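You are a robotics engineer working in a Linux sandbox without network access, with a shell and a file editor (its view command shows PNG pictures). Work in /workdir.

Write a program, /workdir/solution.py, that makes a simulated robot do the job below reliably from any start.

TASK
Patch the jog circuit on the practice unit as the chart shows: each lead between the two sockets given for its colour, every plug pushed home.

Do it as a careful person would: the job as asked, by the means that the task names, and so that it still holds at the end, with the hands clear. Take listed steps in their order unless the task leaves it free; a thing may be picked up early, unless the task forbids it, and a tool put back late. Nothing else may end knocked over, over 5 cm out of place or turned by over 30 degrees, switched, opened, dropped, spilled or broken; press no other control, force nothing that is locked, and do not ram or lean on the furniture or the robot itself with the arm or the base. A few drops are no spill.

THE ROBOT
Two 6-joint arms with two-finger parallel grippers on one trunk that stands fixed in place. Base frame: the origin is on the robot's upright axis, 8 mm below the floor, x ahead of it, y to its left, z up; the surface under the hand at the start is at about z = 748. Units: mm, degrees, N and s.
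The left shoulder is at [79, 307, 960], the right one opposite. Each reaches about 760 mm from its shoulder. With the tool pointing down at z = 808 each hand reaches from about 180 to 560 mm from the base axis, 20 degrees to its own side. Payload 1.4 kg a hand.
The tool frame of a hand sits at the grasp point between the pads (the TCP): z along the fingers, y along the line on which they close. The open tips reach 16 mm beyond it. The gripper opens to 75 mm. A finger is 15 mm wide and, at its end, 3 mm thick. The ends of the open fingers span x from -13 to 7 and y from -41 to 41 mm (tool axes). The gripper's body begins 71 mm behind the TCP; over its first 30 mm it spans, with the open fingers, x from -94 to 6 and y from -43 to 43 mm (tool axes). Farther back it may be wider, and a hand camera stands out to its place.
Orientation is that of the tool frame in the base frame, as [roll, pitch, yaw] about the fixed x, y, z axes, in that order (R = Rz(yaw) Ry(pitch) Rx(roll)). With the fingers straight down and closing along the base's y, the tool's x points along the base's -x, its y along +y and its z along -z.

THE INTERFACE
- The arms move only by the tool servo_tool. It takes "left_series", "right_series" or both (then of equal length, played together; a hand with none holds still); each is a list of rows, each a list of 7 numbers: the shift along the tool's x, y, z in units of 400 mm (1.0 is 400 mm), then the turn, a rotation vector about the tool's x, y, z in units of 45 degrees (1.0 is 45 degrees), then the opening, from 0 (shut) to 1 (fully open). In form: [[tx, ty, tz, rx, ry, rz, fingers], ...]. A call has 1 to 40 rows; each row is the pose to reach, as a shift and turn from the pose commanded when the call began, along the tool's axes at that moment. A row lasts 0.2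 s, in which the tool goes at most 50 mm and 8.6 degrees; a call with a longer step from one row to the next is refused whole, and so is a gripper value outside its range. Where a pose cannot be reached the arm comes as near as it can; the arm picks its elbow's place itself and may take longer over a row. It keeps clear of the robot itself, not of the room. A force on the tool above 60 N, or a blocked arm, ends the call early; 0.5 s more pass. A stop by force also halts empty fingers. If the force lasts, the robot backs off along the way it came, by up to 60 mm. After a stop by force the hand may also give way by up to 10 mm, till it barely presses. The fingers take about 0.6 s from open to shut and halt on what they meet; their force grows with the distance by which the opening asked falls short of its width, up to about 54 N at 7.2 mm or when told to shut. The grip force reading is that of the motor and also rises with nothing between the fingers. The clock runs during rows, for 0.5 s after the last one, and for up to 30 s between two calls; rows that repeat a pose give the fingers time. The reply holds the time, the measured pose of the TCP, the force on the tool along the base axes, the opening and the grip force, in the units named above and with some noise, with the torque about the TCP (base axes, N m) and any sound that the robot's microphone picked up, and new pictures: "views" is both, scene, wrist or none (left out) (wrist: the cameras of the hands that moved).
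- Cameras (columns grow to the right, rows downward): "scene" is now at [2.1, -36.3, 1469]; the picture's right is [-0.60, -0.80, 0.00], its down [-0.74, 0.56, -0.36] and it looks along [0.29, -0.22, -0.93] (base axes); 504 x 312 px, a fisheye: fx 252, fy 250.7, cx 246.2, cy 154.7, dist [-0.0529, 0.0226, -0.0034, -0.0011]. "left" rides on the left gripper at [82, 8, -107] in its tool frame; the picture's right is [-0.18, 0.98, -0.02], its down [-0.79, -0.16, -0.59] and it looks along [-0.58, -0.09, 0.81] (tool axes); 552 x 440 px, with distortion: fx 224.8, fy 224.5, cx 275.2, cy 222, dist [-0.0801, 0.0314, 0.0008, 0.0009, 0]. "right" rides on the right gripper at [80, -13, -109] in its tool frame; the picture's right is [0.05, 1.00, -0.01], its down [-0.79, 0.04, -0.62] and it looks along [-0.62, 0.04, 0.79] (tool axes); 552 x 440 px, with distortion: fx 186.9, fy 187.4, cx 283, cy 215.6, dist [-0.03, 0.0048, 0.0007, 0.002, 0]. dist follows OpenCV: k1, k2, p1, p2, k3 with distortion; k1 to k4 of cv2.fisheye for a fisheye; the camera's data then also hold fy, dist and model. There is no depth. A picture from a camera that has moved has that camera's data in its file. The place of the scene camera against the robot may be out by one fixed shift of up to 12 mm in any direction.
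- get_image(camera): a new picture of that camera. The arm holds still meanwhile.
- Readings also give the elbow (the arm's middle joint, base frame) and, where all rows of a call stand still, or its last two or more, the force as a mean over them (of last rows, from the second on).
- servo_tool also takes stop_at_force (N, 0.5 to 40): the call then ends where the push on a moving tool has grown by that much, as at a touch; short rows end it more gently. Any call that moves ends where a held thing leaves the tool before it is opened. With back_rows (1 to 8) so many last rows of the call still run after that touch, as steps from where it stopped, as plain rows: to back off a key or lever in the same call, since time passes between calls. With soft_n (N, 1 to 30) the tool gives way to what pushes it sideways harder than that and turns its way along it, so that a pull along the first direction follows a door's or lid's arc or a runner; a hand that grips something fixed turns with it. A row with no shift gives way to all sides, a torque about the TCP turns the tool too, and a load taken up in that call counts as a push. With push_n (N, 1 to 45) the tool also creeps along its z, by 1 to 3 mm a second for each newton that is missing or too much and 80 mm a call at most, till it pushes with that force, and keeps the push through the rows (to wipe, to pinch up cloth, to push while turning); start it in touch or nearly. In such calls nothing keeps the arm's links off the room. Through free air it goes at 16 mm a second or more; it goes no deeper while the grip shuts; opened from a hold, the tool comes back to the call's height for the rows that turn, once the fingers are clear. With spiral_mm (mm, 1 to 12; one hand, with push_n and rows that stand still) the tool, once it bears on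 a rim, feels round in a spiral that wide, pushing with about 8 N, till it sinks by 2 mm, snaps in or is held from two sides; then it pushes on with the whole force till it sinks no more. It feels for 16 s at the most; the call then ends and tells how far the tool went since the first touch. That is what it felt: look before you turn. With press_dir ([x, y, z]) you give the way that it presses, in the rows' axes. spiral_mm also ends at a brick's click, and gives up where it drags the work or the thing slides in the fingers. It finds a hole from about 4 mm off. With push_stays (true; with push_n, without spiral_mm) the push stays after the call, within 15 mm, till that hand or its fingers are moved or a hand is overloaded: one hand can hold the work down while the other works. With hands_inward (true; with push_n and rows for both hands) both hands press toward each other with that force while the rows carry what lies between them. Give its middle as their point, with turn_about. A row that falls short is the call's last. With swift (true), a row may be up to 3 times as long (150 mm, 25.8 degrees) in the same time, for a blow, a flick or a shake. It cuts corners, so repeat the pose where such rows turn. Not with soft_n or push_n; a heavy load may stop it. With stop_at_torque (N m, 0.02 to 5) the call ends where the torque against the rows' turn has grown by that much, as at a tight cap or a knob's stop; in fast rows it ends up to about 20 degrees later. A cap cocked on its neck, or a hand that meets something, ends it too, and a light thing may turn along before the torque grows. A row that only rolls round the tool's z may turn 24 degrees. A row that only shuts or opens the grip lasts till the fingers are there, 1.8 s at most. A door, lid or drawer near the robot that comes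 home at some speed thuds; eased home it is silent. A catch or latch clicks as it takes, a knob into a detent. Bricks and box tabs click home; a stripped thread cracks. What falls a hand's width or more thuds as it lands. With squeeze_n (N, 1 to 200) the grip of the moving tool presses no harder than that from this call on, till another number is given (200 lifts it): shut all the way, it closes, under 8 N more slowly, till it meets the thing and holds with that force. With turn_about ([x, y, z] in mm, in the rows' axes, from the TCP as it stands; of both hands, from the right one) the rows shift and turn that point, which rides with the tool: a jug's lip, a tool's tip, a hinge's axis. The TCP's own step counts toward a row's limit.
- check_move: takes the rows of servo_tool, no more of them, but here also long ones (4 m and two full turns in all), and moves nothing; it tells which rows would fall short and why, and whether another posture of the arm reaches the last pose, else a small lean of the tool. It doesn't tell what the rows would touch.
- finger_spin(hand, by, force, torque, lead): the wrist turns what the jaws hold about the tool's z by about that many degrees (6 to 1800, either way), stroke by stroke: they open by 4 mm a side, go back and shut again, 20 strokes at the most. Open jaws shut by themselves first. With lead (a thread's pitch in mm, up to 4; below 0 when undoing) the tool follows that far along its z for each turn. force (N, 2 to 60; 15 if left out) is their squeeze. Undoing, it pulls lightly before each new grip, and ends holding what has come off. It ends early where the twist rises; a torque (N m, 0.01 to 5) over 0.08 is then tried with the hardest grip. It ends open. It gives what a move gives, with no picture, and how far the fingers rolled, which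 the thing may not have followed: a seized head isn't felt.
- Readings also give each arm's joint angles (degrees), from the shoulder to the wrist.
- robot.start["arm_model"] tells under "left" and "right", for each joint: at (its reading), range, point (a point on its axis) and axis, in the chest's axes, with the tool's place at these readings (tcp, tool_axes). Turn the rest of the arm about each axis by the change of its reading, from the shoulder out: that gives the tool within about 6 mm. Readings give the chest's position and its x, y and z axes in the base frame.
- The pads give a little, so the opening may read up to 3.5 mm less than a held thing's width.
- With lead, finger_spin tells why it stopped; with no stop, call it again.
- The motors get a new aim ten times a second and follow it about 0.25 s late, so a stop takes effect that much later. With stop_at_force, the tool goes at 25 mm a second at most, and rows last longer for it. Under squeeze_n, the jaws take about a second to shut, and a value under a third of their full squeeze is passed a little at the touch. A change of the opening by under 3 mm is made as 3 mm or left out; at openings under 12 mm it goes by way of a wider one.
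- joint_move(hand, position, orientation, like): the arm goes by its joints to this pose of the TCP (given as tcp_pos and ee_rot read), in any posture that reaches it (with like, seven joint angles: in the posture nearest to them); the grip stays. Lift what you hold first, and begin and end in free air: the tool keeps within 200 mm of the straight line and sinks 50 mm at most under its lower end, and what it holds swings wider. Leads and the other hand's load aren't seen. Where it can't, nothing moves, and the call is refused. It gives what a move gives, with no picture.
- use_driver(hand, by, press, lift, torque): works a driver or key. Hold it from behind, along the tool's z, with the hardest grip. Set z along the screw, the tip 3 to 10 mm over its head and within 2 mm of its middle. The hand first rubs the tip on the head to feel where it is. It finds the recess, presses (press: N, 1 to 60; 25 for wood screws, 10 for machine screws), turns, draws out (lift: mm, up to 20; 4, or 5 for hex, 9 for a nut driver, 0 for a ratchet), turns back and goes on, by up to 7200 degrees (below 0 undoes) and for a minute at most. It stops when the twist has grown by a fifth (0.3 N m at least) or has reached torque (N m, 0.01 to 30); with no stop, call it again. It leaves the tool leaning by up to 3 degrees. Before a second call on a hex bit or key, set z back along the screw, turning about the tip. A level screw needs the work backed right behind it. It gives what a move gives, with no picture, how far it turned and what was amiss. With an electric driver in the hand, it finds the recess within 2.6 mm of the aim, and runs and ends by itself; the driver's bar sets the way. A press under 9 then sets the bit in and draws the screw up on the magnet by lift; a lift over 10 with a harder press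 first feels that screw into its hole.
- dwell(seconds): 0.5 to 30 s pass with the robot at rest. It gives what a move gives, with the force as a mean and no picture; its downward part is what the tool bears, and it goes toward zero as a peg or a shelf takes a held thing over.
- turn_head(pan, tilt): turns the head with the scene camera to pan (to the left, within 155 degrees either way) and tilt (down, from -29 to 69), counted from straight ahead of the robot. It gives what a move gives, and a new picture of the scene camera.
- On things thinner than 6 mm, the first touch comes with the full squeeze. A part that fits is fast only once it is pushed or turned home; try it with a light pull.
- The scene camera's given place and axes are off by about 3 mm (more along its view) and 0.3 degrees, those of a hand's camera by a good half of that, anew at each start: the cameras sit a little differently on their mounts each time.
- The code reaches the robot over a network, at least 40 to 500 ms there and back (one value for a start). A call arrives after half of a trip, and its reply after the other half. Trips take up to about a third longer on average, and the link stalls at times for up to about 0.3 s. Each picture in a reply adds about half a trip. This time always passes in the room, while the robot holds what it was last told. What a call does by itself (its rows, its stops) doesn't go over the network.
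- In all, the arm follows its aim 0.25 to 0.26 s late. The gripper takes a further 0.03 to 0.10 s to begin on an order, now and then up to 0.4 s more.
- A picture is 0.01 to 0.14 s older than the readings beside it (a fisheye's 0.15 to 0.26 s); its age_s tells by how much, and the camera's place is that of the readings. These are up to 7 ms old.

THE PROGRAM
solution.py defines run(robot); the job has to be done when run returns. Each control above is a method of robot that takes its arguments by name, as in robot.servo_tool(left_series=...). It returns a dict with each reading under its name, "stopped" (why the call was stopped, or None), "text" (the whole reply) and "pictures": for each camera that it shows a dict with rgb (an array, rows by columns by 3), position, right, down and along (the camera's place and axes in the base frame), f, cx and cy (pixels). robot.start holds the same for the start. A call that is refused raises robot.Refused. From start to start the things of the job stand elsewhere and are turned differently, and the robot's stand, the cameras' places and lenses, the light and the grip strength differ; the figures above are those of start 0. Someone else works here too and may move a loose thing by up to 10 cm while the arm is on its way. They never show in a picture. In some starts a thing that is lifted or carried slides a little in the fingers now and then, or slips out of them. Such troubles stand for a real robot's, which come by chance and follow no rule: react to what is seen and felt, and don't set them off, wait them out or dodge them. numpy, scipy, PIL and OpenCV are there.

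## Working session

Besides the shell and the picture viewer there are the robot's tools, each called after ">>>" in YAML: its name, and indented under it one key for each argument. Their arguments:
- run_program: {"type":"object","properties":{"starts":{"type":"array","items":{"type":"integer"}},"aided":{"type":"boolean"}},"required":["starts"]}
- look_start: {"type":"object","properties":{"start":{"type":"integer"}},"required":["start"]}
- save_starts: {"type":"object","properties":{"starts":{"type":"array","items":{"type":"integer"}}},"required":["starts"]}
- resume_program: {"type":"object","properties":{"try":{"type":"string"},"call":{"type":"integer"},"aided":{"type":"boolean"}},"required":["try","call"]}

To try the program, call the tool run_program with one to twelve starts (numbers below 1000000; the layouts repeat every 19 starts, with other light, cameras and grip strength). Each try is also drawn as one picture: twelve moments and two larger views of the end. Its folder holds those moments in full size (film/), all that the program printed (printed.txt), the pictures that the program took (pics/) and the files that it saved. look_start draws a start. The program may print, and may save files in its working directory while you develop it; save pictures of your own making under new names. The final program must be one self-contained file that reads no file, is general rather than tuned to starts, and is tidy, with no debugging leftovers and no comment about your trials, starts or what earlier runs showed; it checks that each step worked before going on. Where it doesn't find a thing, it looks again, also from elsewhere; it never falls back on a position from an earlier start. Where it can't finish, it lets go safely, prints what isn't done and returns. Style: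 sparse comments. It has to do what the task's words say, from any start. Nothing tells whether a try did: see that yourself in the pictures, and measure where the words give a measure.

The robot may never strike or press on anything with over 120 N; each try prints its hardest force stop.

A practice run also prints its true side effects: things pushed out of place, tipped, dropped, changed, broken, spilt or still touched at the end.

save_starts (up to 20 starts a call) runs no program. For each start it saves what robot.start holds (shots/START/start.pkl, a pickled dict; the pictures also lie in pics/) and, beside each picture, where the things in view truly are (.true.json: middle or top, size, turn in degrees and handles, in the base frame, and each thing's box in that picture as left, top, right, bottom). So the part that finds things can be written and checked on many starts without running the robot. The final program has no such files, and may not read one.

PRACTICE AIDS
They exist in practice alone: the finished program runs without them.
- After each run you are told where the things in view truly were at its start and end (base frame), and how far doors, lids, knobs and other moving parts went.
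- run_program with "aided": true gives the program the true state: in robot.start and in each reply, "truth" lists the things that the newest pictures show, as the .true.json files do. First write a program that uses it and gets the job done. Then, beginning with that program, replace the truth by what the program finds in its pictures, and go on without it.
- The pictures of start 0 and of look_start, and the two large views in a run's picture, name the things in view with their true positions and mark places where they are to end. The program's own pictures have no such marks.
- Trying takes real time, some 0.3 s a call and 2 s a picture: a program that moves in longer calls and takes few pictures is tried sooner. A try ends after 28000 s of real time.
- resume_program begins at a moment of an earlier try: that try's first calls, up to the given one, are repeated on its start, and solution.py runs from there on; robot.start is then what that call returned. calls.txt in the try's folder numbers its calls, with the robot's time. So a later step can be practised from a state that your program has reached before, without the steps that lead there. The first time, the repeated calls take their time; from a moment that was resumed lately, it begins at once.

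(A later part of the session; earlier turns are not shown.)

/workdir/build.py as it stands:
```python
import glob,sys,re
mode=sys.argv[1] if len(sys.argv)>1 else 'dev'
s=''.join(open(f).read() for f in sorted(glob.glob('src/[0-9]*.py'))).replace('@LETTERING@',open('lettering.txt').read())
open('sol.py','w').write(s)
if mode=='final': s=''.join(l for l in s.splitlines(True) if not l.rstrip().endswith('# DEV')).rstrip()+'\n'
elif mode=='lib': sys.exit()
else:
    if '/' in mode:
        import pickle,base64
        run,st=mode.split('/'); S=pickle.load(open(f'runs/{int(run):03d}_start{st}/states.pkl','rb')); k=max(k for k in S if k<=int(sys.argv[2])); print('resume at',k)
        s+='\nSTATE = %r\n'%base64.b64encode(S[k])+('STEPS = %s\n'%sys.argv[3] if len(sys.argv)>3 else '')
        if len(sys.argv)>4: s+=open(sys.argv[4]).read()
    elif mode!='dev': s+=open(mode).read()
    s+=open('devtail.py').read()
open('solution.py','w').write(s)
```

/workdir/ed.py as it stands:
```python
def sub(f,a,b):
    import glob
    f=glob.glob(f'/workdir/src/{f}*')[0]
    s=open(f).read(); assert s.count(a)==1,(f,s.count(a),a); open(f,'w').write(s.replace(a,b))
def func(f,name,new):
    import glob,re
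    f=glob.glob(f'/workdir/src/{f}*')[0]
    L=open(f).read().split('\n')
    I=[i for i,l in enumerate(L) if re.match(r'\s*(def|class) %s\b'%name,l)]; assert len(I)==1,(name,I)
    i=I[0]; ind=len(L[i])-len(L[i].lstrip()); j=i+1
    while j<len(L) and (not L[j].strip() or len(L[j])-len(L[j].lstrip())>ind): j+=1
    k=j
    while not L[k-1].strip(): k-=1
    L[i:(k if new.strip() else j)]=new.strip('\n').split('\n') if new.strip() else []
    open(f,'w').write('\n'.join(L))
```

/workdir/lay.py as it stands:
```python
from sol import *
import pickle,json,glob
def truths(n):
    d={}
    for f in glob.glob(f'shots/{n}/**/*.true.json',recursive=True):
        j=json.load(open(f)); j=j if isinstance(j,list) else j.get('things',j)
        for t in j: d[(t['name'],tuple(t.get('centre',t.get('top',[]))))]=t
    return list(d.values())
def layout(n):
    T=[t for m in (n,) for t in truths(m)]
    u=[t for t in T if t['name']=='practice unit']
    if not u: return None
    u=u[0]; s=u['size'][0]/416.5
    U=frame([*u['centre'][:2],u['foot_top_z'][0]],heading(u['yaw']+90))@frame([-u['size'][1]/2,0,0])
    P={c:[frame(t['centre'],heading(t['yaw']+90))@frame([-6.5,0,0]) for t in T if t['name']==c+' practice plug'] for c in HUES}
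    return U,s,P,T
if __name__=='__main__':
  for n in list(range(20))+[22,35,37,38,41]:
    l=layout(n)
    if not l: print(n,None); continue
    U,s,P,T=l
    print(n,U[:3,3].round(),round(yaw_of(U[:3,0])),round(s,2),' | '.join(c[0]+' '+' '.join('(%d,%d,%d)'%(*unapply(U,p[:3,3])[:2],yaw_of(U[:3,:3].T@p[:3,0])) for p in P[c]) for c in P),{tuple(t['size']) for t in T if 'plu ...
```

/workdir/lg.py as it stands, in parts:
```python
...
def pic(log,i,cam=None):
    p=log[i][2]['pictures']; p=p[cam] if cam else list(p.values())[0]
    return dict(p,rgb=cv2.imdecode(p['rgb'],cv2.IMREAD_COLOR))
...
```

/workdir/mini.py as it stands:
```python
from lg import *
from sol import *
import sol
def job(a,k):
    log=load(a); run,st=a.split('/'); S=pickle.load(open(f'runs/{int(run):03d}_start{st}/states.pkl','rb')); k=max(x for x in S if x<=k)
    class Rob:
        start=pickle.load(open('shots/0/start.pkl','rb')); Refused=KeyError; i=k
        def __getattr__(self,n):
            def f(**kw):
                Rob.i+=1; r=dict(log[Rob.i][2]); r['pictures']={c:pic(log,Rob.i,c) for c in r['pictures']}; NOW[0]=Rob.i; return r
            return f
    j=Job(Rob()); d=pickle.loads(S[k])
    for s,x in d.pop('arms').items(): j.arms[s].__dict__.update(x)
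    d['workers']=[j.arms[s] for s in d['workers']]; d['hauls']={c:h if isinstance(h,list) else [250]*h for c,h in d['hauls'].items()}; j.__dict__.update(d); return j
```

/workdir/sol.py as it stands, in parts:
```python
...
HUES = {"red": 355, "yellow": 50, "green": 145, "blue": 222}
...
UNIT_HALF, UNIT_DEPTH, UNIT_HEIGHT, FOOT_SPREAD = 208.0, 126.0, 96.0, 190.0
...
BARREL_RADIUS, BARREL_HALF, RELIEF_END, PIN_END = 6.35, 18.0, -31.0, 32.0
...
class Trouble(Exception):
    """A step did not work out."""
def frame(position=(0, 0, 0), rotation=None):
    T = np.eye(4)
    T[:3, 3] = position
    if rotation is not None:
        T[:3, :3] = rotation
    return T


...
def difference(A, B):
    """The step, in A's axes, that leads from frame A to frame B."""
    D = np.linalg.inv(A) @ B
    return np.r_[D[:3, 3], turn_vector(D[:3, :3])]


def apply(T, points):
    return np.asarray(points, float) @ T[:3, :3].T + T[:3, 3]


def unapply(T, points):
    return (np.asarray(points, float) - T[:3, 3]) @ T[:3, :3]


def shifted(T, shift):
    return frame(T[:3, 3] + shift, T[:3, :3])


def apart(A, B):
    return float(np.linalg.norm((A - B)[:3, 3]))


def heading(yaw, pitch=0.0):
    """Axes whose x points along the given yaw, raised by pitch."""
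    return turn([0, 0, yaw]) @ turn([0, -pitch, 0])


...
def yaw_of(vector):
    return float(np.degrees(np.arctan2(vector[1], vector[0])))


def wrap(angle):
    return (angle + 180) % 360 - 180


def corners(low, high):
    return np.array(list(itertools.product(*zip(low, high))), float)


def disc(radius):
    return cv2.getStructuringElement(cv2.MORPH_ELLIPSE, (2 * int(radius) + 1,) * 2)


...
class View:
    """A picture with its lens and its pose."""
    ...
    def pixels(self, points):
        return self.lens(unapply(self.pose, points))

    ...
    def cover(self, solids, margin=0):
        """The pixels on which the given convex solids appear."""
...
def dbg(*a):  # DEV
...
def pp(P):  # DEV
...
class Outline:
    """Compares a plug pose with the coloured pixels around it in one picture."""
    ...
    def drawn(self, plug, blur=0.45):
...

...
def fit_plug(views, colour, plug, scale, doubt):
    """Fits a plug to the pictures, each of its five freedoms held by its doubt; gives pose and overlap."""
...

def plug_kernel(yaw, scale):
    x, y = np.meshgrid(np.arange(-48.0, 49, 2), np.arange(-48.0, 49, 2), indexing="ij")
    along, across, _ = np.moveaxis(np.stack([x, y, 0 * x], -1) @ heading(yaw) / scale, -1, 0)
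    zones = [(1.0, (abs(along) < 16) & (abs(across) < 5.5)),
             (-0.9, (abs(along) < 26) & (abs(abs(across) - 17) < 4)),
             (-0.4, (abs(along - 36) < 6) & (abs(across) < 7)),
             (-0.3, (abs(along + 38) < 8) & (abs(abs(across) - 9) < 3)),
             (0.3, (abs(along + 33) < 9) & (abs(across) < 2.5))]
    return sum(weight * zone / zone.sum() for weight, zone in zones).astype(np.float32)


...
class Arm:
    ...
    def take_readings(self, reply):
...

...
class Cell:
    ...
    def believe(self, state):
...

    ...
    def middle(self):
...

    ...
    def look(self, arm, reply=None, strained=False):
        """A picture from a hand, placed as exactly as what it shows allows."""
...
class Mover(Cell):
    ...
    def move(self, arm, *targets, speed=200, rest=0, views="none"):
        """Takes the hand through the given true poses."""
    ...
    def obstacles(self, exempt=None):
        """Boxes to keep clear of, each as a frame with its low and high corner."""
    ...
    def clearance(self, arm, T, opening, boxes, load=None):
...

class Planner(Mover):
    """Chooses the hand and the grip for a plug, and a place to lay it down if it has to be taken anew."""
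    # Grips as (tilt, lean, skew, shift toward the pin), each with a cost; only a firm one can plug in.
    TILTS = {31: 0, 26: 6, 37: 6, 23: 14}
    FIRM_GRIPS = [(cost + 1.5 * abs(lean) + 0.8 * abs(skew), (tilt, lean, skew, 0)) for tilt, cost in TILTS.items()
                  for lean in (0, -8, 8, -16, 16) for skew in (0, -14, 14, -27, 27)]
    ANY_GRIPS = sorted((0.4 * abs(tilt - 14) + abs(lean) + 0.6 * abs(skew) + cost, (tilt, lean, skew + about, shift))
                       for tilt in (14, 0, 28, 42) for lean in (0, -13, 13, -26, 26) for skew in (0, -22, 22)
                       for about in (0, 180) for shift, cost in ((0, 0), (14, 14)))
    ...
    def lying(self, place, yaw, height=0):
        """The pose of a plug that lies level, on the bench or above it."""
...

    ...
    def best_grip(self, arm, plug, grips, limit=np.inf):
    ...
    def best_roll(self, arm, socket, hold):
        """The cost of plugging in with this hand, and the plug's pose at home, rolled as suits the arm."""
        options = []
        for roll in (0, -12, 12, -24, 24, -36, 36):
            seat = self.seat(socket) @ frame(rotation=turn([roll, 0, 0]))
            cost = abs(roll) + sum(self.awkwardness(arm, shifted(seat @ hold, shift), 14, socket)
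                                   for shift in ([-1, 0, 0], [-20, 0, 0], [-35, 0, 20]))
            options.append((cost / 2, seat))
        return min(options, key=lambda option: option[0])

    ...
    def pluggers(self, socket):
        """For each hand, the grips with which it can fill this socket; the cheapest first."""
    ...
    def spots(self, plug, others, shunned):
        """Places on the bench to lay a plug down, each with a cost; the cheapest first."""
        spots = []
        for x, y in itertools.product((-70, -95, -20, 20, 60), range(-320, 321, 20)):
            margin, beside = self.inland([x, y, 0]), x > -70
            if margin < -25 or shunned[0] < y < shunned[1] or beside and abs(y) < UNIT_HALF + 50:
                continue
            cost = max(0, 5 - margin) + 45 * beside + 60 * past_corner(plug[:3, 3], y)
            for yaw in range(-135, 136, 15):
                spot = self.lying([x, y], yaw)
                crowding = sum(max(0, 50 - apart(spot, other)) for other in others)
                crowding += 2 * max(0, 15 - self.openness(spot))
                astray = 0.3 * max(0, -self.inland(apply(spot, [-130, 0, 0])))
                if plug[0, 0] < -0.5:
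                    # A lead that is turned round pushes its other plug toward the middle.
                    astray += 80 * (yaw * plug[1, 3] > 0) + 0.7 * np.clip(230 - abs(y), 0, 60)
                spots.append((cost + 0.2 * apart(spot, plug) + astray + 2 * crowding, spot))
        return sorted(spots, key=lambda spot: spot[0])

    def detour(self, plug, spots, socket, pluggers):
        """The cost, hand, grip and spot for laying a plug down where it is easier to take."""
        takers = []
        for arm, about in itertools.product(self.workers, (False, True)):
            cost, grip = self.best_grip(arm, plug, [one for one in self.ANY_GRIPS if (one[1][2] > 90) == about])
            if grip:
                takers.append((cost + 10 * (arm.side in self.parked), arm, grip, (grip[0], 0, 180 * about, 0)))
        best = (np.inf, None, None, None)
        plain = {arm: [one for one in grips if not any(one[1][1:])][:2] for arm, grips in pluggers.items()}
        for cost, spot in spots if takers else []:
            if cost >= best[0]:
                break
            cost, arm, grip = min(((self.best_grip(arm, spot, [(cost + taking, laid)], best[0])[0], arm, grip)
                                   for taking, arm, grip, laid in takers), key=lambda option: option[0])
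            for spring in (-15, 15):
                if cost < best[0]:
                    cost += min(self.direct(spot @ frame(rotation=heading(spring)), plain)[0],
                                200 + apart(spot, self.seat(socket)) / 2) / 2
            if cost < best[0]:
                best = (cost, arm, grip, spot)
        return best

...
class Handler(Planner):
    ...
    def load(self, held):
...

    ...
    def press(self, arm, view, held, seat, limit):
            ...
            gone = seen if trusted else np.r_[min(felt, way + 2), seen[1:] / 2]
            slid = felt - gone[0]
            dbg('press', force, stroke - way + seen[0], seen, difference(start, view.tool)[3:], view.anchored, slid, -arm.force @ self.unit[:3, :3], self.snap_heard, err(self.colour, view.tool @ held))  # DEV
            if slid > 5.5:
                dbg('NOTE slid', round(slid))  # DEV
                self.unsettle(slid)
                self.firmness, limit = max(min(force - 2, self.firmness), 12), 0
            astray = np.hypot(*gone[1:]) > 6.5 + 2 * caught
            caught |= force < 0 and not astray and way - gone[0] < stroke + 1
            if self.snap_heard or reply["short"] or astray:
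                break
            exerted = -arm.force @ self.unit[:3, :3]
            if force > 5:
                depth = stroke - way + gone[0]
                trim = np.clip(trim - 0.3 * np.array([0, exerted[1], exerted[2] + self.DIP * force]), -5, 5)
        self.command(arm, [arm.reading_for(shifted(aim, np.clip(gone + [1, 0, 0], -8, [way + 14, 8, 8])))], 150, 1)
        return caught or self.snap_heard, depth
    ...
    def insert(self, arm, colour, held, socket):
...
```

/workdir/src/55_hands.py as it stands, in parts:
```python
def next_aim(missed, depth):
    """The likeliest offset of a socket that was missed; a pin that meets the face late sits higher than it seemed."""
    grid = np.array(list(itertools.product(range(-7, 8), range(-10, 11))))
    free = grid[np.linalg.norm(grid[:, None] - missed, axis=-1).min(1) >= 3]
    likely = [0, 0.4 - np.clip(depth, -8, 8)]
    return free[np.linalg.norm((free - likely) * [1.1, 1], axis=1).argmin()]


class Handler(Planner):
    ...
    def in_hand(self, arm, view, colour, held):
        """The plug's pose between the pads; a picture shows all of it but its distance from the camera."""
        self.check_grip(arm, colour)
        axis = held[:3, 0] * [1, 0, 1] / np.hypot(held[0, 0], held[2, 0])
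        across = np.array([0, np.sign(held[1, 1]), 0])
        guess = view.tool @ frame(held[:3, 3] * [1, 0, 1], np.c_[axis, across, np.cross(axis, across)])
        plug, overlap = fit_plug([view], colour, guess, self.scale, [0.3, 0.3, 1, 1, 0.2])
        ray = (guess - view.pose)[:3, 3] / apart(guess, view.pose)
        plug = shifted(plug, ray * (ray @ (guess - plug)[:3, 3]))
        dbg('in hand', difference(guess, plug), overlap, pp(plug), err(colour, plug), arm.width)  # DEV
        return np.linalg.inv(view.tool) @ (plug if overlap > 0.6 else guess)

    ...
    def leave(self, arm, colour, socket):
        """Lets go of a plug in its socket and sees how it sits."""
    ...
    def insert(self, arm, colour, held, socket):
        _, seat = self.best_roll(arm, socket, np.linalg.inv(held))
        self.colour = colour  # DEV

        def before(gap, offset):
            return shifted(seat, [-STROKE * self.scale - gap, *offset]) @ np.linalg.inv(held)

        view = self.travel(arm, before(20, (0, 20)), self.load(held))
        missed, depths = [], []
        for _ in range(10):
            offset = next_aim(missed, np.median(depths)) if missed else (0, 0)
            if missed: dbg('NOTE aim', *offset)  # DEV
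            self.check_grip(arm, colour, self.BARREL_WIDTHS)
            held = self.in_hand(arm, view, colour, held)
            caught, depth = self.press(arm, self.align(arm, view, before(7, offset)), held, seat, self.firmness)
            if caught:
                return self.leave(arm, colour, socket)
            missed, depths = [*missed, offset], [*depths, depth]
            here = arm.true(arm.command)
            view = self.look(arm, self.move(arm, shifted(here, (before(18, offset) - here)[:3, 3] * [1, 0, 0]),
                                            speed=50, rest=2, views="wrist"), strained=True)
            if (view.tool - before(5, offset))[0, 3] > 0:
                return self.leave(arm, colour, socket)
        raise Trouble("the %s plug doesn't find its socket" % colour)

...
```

```bash
cd /workdir && cat > /tmp/e.py <<'EOF'
import sys; sys.path.insert(0,'/workdir')
from ed import *
sub('55',"caught |= force < 0 and not astray and way - gone[0] < stroke + 1","caught |= force < 0 and not astray and stroke - way + gone[0] > max(-1, depth - 3.5)")
func('50','direct','''
    def twist(self, arm, plug, goal, about=0):
        """A cost for turning a plug round with its tail toward the unit, which leaves a curl in the cord."""
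        def swung(pose):
            outward = yaw_of(pose[:3, 3] - unapply(self.unit, arm.base))
            return outward + wrap(yaw_of(pose[:, 0]) + about - outward)

        return 250 * (backward(plug) and (swung(goal) - swung(plug)) * plug[1, 3] < 0)

    def direct(self, plug, pluggers, limit=np.inf):
        """The cost, hand and grip for taking a plug straight to its socket."""
        best = (np.inf, None, None)
        for arm, grips in pluggers.items():
            twist = self.twist(arm, plug, self.lying([-40, 0], 0))
            cost, grip = self.best_grip(arm, plug, grips, min(limit, best[0]) - twist)
            if grip:
                best = (cost + twist, arm, grip)
        return best
''')
sub('50','class Planner(Mover):','''def backward(plug):
    """Whether a plug lies off an end of the unit with its pin toward the robot."""
    return plug[0, 0] < -0.6 and abs(plug[1, 3]) > UNIT_HALF - 10


class Planner(Mover):''')
sub('50','''                if plug[0, 0] < -0.5:
                    # A lead that is turned round pushes its other plug toward the middle.
                    astray += 80 * (yaw * plug[1, 3] > 0) + 0.7 * np.clip(230 - abs(y), 0, 60)
''','')
sub('50','''            for yaw in range(-135, 136, 15):
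''','''            # A lead that is turned round pushes its other plug toward the middle.
            cost += 0.7 * np.clip(230 - abs(y), 0, 60) * backward(plug)
            for yaw in range(-135, 136, 15):
''')
sub('50','''            cost, arm, grip = min(((self.best_grip(arm, spot, [(cost + taking, laid)], best[0])[0], arm, grip)
                                   for taking, arm, grip, laid in takers), key=lambda option: option[0])
''','''            options = []
            for taking, arm, grip, laid in takers:
                layings = [(cost + taking + self.twist(arm, plug, spot, laid[2]), laid)]
                options.append((self.best_grip(arm, spot, layings, best[0])[0], arm, grip))
            cost, arm, grip = min(options, key=lambda option: option[0])
''')
EOF
python3 /tmp/e.py && python3 build.py lib && cp /tmp/after.txt /tmp/before.txt; python3 t11.py > /tmp/after.txt; diff <(cut -d' ' -f1,3- /tmp/before.txt) <(cut -d' ' -f1,3- /tmp/after.txt) | grep '^[<>]' | sed -E 's/[by][LR][^;]*; //g' | cut -c1-260
```

```text
< 18 rR(31,-16,-14,0)>0; rR(23,-8,0,0)>6; gR(23,-16,27,0)>9; gR(0,-26,22,0)>-70,-260,30; gR>2; 
< 35 rL(0,0,180,0)>60,280,-75; rL(23,0,0,0)>0; rL(14,13,180,0)>60,260,-75; rL>6; gL(26,16,0,0)>9; gL(23,8,-14,0)>2; 
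> 18 rR(14,-26,180,0)>-70,240,-15; rR>0; rR(28,-13,180,0)>-70,260,-15; rR>6; gR(14,0,180,0)>-70,-260,60; gR(23,0,0,0)>9; gR(28,0,180,0)>-95,-60,105; gR(26,0,0,0)>2; 
> 35 rL(0,0,180,0)>60,280,-60; rL>6; rL(14,13,180,0)>60,260,-75; rL(23,0,0,0)>0; gL(14,13,180,0)>-95,-200,0; gL>9; gL(28,0,180,0)>-95,-200,0; gL>2; 
```

```bash
cd /workdir && cat > t42.py <<'EOF'
from mini import *
import glob,re,sys
sol.dbg=lambda *a:None
def nums(s): return [float(x) for x in re.findall(r'-?\d+\.?\d*',s)]
out=[]
for run in sys.argv[1:]:
  for d in sorted(glob.glob(f'runs/{int(run):03d}_start*')):
    a=run+'/'+d.split('start')[1]; log=load(a); n=0; j=None
    for l in open(d+'/dbg.txt'):
        if 'PLAN' in l: n=int('again' in l)
        if 'in hand' not in l: continue
        n+=1
        if n!=2: continue
        B=re.findall(r'\[([^\]]*)\]',l)
        if len(B)<4: continue
        k=int(B[0].split()[0]); P=nums(B[2]); E=nums(B[3])
        S=pickle.load(open(d+'/states.pkl','rb')); st=pickle.loads(S[max(x for x in S if x<=k)])
        if j is None: j=job(a,k)
        if st['bench'] is None: continue
        j.doubt=st['doubt']; j.believe(st['state']); j.bench_colour=st['bench_colour']
        side=list(log[k][2]['pictures'])[0]; arm=j.arms[side]; arm.take_readings(log[k][2])
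        v=j.look(arm,dict(pictures={side:pic(log,k,side)}))
        x=heading(P[3],P[4])[:,0]; y=v.tool[:3,1]-x*(x@v.tool[:3,1]); y/=np.linalg.norm(y)
        plug=frame(P[:3],np.c_[x,y,np.cross(x,y)])
        col=[m for m in re.findall(r'PLAN (\w+)',open(d+'/dbg.txt').read().split(l)[0])][-1]
        w=View(pic(log,k,side)); w.pose,w.tool,w.open,w.vivid=v.pose,v.tool,v.open,v.vivid.astype(np.float32); w.colours={col:v.colours[col].astype(np.float32)}; w.rgb=v.rgb.astype(np.uint8); w.grey=w.grey.astype(np.uint8)
        out.append((a,k,col,w,plug,E,j.scale))
pickle.dump(out,open('/tmp/inhand.pkl','wb')); print(len(out))
EOF
python3 t42.py 37 38 39 40 41 42
cat > t43.py <<'EOF'
from mini import *
D=pickle.load(open('/tmp/inhand.pkl','rb')); R=[]
for a,k,col,v,plug,E,s in D:
    p0,o0=fit_plug([v],col,plug,s,[0.3,0.3,1,1,0.2]); p1,o1=fit_plug([v],col,p0,s,[0.3,0.3,2,1,4])
    R.append((E[4],pp(p1)[4]-pp(p0)[4],100*o0,100*(o1-o0),E[0],E[2],(p1-p0)[2,3]))
    if abs(E[4])>7 or abs(R[-1][1])>9 or abs(E[2])>4: print(a,k,col,E,np.round(R[-1][1:4]))
R=np.array(R); print(np.percentile(R,[0,10,50,90,100],axis=0))
for c in HUES: print(c,np.percentile(R[[d[2]==c for d in D],1],[10,50,90]))
EOF
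python3 t43.py
```

```text
169
37/12 360 green [1.0, 0.0, -8.0, 0.0, -5.0] [-3. 60.  2.]
37/12 472 green [0.0, 1.0, -2.0, 3.0, 3.0] [-13.  79.   7.]
37/15 288 green [-1.0, 0.0, -5.0, 0.0, 3.0] [-14.  73.  15.]
37/15 329 green [-1.0, -2.0, -2.0, -1.0, 1.0] [-15.  73.  15.]
37/17 309 green [-2.0, -1.0, -2.0, -2.0, 0.0] [-13.  71.   7.]
37/17 405 green [-3.0, 1.0, -2.0, 1.0, 11.0] [-4. 84.  1.]
37/18 415 red [-2.0, 2.0, -1.0, 13.0, -2.0] [-14.  58.  15.]
37/18 526 green [-1.0, 1.0, -2.0, 2.0, 0.0] [-16.  71.  16.]
37/3 339 green [0.0, 0.0, -2.0, -1.0, 1.0] [-17.  65.  16.]
37/3 379 green [-2.0, 0.0, -2.0, -1.0, 2.0] [-14.  63.  18.]
37/8 84 yellow [0.0, 1.0, -1.0, 1.0, 1.0] [-11.  74.   7.]
38/54 101 yellow [-5.0, -3.0, 3.0, 2.0, 8.0] [ 1. 87.  0.]
38/59 303 green [1.0, -1.0, -4.0, -1.0, 0.0] [-14.  66.  12.]
38/59 343 green [-3.0, -1.0, -4.0, 2.0, 0.0] [-9. 62. 11.]
38/61 390 green [1.0, -2.0, 0.0, -2.0, 0.0] [-15.  63.  12.]
38/62 343 green [-2.0, -2.0, -1.0, -1.0, 1.0] [-16.  65.   9.]
38/63 386 green [-3.0, 0.0, -2.0, 1.0, 1.0] [-12.  57.  14.]
39/73 247 red [-4.0, 1.0, 2.0, 5.0, 8.0] [ 2. 85.  0.]
39/73 301 green [4.0, -2.0, -5.0, 0.0, 0.0] [-14.  65.  18.]
39/73 341 green [3.0, 0.0, -4.0, 2.0, 1.0] [-14.  69.  17.]
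42/54 174 green [-4.0, 2.0, 1.0, 8.0, 2.0] [-9. 69.  5.]
42/54 219 green [3.0, 0.0, -7.0, -82.0, 16.0] [-6. 82.  6.]
42/54 262 green [6.0, 0.0, -8.0, 14.0, 21.0] [-0. 86.  2.]
42/54 339 green [-3.0, 2.0, 0.0, 8.0, 8.0] [13. 66.  1.]
42/54 422 green [-1.0, -2.0, 0.0, 8.0, 6.0] [-12.  67.  13.]
42/54 485 green [-6.0, 0.0, -7.0, -2.0, 1.0] [ 2. 65. -0.]
[[ -5.  -17.1  56.6  -1.3  -6.   -8.   -4.3]
 [  0.   -9.3  66.7  -0.   -3.   -2.   -1. ]
 [  1.   -2.2  79.8   0.9  -1.    0.    0.1]
 [  3.   -0.2  88.3   6.8   1.    1.    0.3]
 [ 21.   13.1  93.1  18.5   7.    4.    2.9]]
red [-5.7 -2.6 -0.5]
yellow [-5. -2. -1.]
green [-14.6  -4.1  -0.5]
blue [-2.  -0.8  0. ]
```

```bash
cd /workdir && cat > t44.py <<'EOF'
from mini import *
D=pickle.load(open('/tmp/inhand.pkl','rb')); A=[];B=[]
for a,k,col,v,plug,E,s in D:
    if (a,k) not in (('37/12',360),('37/15',288),('38/59',303),('39/73',301),('37/3',379),('42/54',485)): continue
    c=v.pixels(plug[:3,3]).astype(int); sl=(slice(c[1]-35,c[1]+45),slice(c[0]-30,c[0]+30))
    o=Outline(v,col,plug,s,7); im=np.zeros(v.rgb.shape,np.uint8); P=o.pixels.astype(int)
    im[P[:,1],P[:,0]]=np.c_[255*o.drawn(plug),255*o.seen,0*o.seen+60]
    A.append(np.clip(v.rgb[sl]*2.,0,255).astype(np.uint8)[::-1,::-1]); B.append(im[sl][::-1,::-1])
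    Q=v.pixels(apply(plug,[[x,0,5] for x in (-15,-5,5,15,25)])).astype(int); print([tuple(v.rgb[q[1],q[0]].tolist()) for q in Q],[round(float(v.colours[col][q[1],q[0]]),2) for q in Q],v.rgb[Q[3][1],Q[3][0]+18])
cv2.imwrite('v/a.png',cv2.resize(np.vstack([np.hstack(A),np.hstack(B)]),None,fx=4,fy=4,interpolation=0)[...,::-1])
EOF
python3 t44.py
```

```text
[(18, 40, 17), (20, 58, 30), (13, 46, 22), (26, 38, 24), (38, 42, 32)] [0.44, 0.64, 0.6, 0.29, 0.02] [32 30 23]
[(23, 69, 43), (20, 53, 35), (23, 40, 30), (23, 29, 23), (34, 43, 37)] [0.72, 0.58, 0.35, 0.04, 0.07] [35 34 32]
[(18, 48, 26), (16, 26, 16), (33, 37, 30), (35, 48, 33), (96, 101, 91)] [0.54, 0.23, 0.0, 0.11, 0.0] [39 39 33]
[(10, 41, 22), (10, 22, 11), (20, 26, 18), (31, 41, 29), (95, 102, 88)] [0.56, 0.26, 0.01, 0.04, 0.0] [36 34 30]
[(24, 64, 34), (14, 40, 22), (24, 32, 22), (31, 37, 26), (41, 53, 35)] [0.61, 0.47, 0.18, 0.02, 0.07] [112 110  87]
[(27, 58, 28), (16, 38, 15), (11, 31, 11), (15, 23, 11), (10, 14, 6)] [0.5, 0.41, 0.4, 0.18, 0.02] [24 43 19]
```

View /workdir/v/a.png

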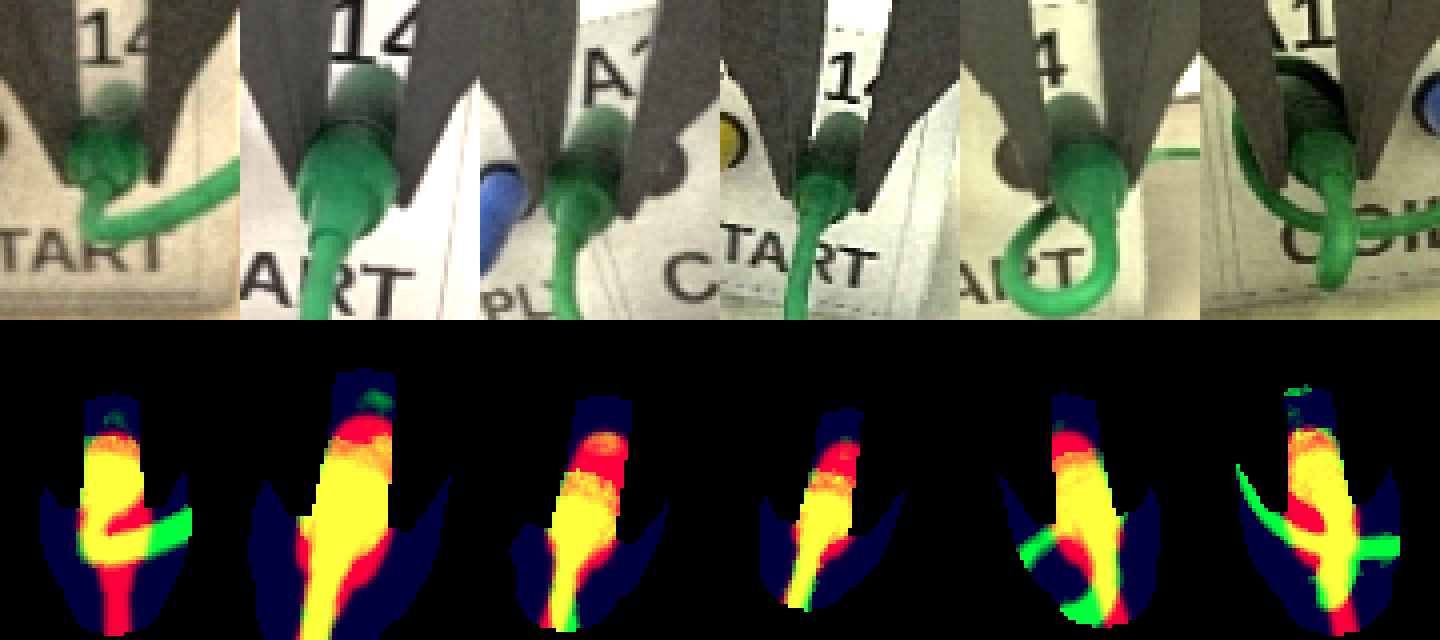

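```bash
cd /workdir && cat > t43.py <<'EOF'
from mini import *
D=pickle.load(open('/tmp/inhand.pkl','rb'))
def shaded(view,colour,plug,scale):
    nose=view.cover([apply(plug,corners([0,-3.5,0],[BARREL_HALF+10,3.5,16])*scale)])
    rgb=cv2.morphologyEx(view.rgb.astype(np.float32).min(-1),cv2.MORPH_CLOSE,disc(2))
    bright=np.percentile(rgb[nose],95)
    if bright<70: return view.colours[colour]
    return np.maximum(view.colours[colour],0.5*nose*np.clip(1.5-2*rgb/bright,0,1))
R={}
for a,k,col,v,plug,E,s in D:
    def e(p,o):
        d=apply(p,[6.7,0,0])-apply(plug,[6.7,0,0])+E[:3]; dy=pp(p)[3]-pp(plug)[3]+(E[3] if abs(E[4])<4 else pp(plug)[3])
        return [d[1]+np.radians(dy)*23,d[2]+np.radians(pp(p)[4]-E[4])*23,pp(p)[4]-E[4],dy,100*o]
    R.setdefault('old',[]).append(e(plug,0))
    v.colours[col]=shaded(v,col,plug,s).astype(np.float32); v.vivid=np.maximum(v.vivid,v.colours[col])
    for name,doubt in (('a',[.3,.3,1,1,.2]),('b',[.3,.3,1,.4,.7]),('c',[.3,.3,1,.4,2])):
        p,o=fit_plug([v],col,plug,s,doubt); ray=(plug-v.pose)[:3,3]/apart(plug,v.pose); p=shifted(p,ray*(ray@(plug-p)[:3,3]))
        R.setdefault(name,[]).append(e(p,o))
for n,r in R.items():
    r=np.array(r); print(n,'mean',r.mean(0),'sd',r.std(0),'big z',(abs(r[:,1])>3).sum(),'big y',(abs(r[:,0])>3).sum(),[round(r[[d[2]==c for d in D],1].mean(),1) for c in HUES])
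for i,d in enumerate(D):
    if max(abs(R[n][i][1]) for n in R)>4: print(d[:3],d[5],np.round([R[n][i][1] for n in R]),np.round([R[n][i][2] for n in R]))
EOF
python3 t43.py | sed 's/np.float64//g'
```

```text
old mean [ 0.2 -1.  -1.3  0.1  0. ] sd [1.7 2.2 2.7 1.9 0. ] big z 18 big y 8 [(-0.4), (-0.4), (-2.5), (-0.3)]
a mean [ 0.3 -0.5 -1.4  0.1 86. ] sd [1.8 1.7 2.6 2.  4.6] big z 8 big y 13 [(-0.0), (-0.3), (-1.3), (-0.3)]
b mean [ 0.2 -0.8 -2.   0.1 86.6] sd [1.7 1.5 2.2 1.9 4.6] big z 8 big y 10 [(-0.4), (-0.8), (-1.4), (-0.6)]
c mean [ 0.2 -1.1 -2.5  0.1 87. ] sd [1.7 1.4 2.4 1.9 4.7] big z 10 big y 11 [(-0.9), (-1.2), (-1.3), (-0.8)]
('37/12', 360, 'green') [1.0, 0.0, -8.0, 0.0, -5.0] [-6. -5. -5. -4.] [5. 5. 5. 7.]
('37/15', 288, 'green') [-1.0, 0.0, -5.0, 0.0, 3.0] [-7. -2. -2. -2.] [-4. -4. -4. -4.]
('37/17', 405, 'green') [-3.0, 1.0, -2.0, 1.0, 11.0] [-7. -5. -5. -5.] [-12. -11. -11. -10.]
('38/54', 52, 'yellow') [-6.0, -2.0, 4.0, 1.0, 1.0] [4. 4. 3. 3.] [-1. -1. -2. -3.]
('38/54', 415, 'red') [7.0, 5.0, -4.0, 5.0, 3.0] [-5. -4. -4. -3.] [-2. -2. -1.  1.]
('38/59', 303, 'green') [1.0, -1.0, -4.0, -1.0, 0.0] [-4. -2. -2. -3.] [-0. -1. -1. -2.]
('38/59', 343, 'green') [-3.0, -1.0, -4.0, 2.0, 0.0] [-4. -2. -2. -3.] [-0. -0. -1. -3.]
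('39/73', 301, 'green') [4.0, -2.0, -5.0, 0.0, 0.0] [-5. -3. -3. -3.] [-1. -1. -1. -0.]
('39/73', 341, 'green') [3.0, 0.0, -4.0, 2.0, 1.0] [-5. -2. -2. -2.] [-1. -1. -1. -1.]
('42/54', 219, 'green') [3.0, 0.0, -7.0, -82.0, 16.0] [-13.  -8.  -7.  -4.] [-16. -15. -11.  -5.]
('42/54', 262, 'green') [6.0, 0.0, -8.0, 14.0, 21.0] [-16. -12. -10.  -4.] [-21. -20. -16.  -5.]
('42/54', 422, 'green') [-1.0, -2.0, 0.0, 8.0, 6.0] [-2. -1.  1.  4.] [-6. -6. -3.  2.]
('42/54', 485, 'green') [-6.0, 0.0, -7.0, -2.0, 1.0] [-7.  1.  0.  5.] [-1. -1.  1. 14.]
```

```bash
cd /workdir && cat > /tmp/e.py <<'EOF'
import sys; sys.path.insert(0,'/workdir')
from ed import *
sub('25','''def plug_kernel(''','''def add_silhouette(view, colour, plug, scale):
    """Between the fingers a barrel shows little colour, so what is dark there against a bright ground counts too."""
    nose = view.cover([apply(plug, corners([0, -3.5, 0], [BARREL_HALF + 10, 3.5, 16]) * scale)])
    light = cv2.morphologyEx(view.rgb.min(-1), cv2.MORPH_CLOSE, disc(2))
    ground = np.percentile(light[nose], 95) if nose.any() else 0
    if ground > 70:
        dark = (0.5 * nose * np.clip(1.5 - 2 * light / ground, 0, 1)).astype(np.float32)
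        view.colours[colour] = np.maximum(view.colours[colour], dark)


def plug_kernel(''')
sub('55','''        plug, overlap = fit_plug([view], colour, guess, self.scale, [0.3, 0.3, 1, 1, 0.2])
''','''        add_silhouette(view, colour, guess, self.scale)
        level, free = (fit_plug([view], colour, guess, self.scale, [0.3, 0.3, 1, 0.6, pitch]) for pitch in (0.2, 2))
        plug, overlap = free if difference(guess, free[0])[4] < -7 else level
''')
sub('55',"likely = [0, 0.4 - np.clip(depth, -8, 8)]","likely = [0, 0.3 - 0.45 * np.clip(depth, -8, 8)]")
sub('55','''            held = self.in_hand(arm, view, colour, held)
            caught,''','''            held = self.in_hand(arm, view, colour, held)
            if self.clearance(arm, seat @ np.linalg.inv(held), 14, self.obstacles(socket)) < -9:
                raise Trouble("the %s plug sits askew in the fingers" % colour)
            caught,''')
sub('55','''                return self.leave(arm, colour, socket)
        raise Trouble("the %s plug doesn't find''','''                return self.leave(arm, colour, socket)
            view = self.look(arm, self.move(arm, before(20, (0, 20)), speed=60, rest=1, views="wrist"))
        raise Trouble("the %s plug doesn't find''')
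EOF
python3 /tmp/e.py && python3 build.py dev && sed -n '/def insert/,/def regrip/p' src/55_hands.py
```

```text
    def insert(self, arm, colour, held, socket):
        _, seat = self.best_roll(arm, socket, np.linalg.inv(held))
        self.colour = colour  # DEV

        def before(gap, offset):
            return shifted(seat, [-STROKE * self.scale - gap, *offset]) @ np.linalg.inv(held)

        view = self.travel(arm, before(20, (0, 20)), self.load(held))
        missed, depths = [], []
        for _ in range(10):
            offset = next_aim(missed, np.median(depths)) if missed else (0, 0)
            if missed: dbg('NOTE aim', *offset)  # DEV
            self.check_grip(arm, colour, self.BARREL_WIDTHS)
            held = self.in_hand(arm, view, colour, held)
            if self.clearance(arm, seat @ np.linalg.inv(held), 14, self.obstacles(socket)) < -9:
                raise Trouble("the %s plug sits askew in the fingers" % colour)
            caught, depth = self.press(arm, self.align(arm, view, before(7, offset)), held, seat, self.firmness)
            if caught:
                return self.leave(arm, colour, socket)
            missed, depths = [*missed, offset], [*depths, depth]
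            here = arm.true(arm.command)
            view = self.look(arm, self.move(arm, shifted(here, (before(18, offset) - here)[:3, 3] * [1, 0, 0]),
                                            speed=50, rest=2, views="wrist"), strained=True)
            if (view.tool - before(5, offset))[0, 3] > 0:
                return self.leave(arm, colour, socket)
            view = self.look(arm, self.move(arm, before(20, (0, 20)), speed=60, rest=1, views="wrist"))
        raise Trouble("the %s plug doesn't find its socket" % colour)

    def regrip(self, arm, tilt, socket, gap):
```

```bash
cd /workdir && python3 - <<'EOF'
from ed import *
sub('55',"plug, overlap = free if difference(guess, free[0])[4] < -7 else level","plug, overlap = level if -7 < difference(guess, free[0])[4] < 9 else free")
EOF
python3 build.py dev && rm -rf src_v6 && cp -r src src_v6 && python3 -m pyflakes solution.py 2>/dev/null | head
```

```text
(no output)
```

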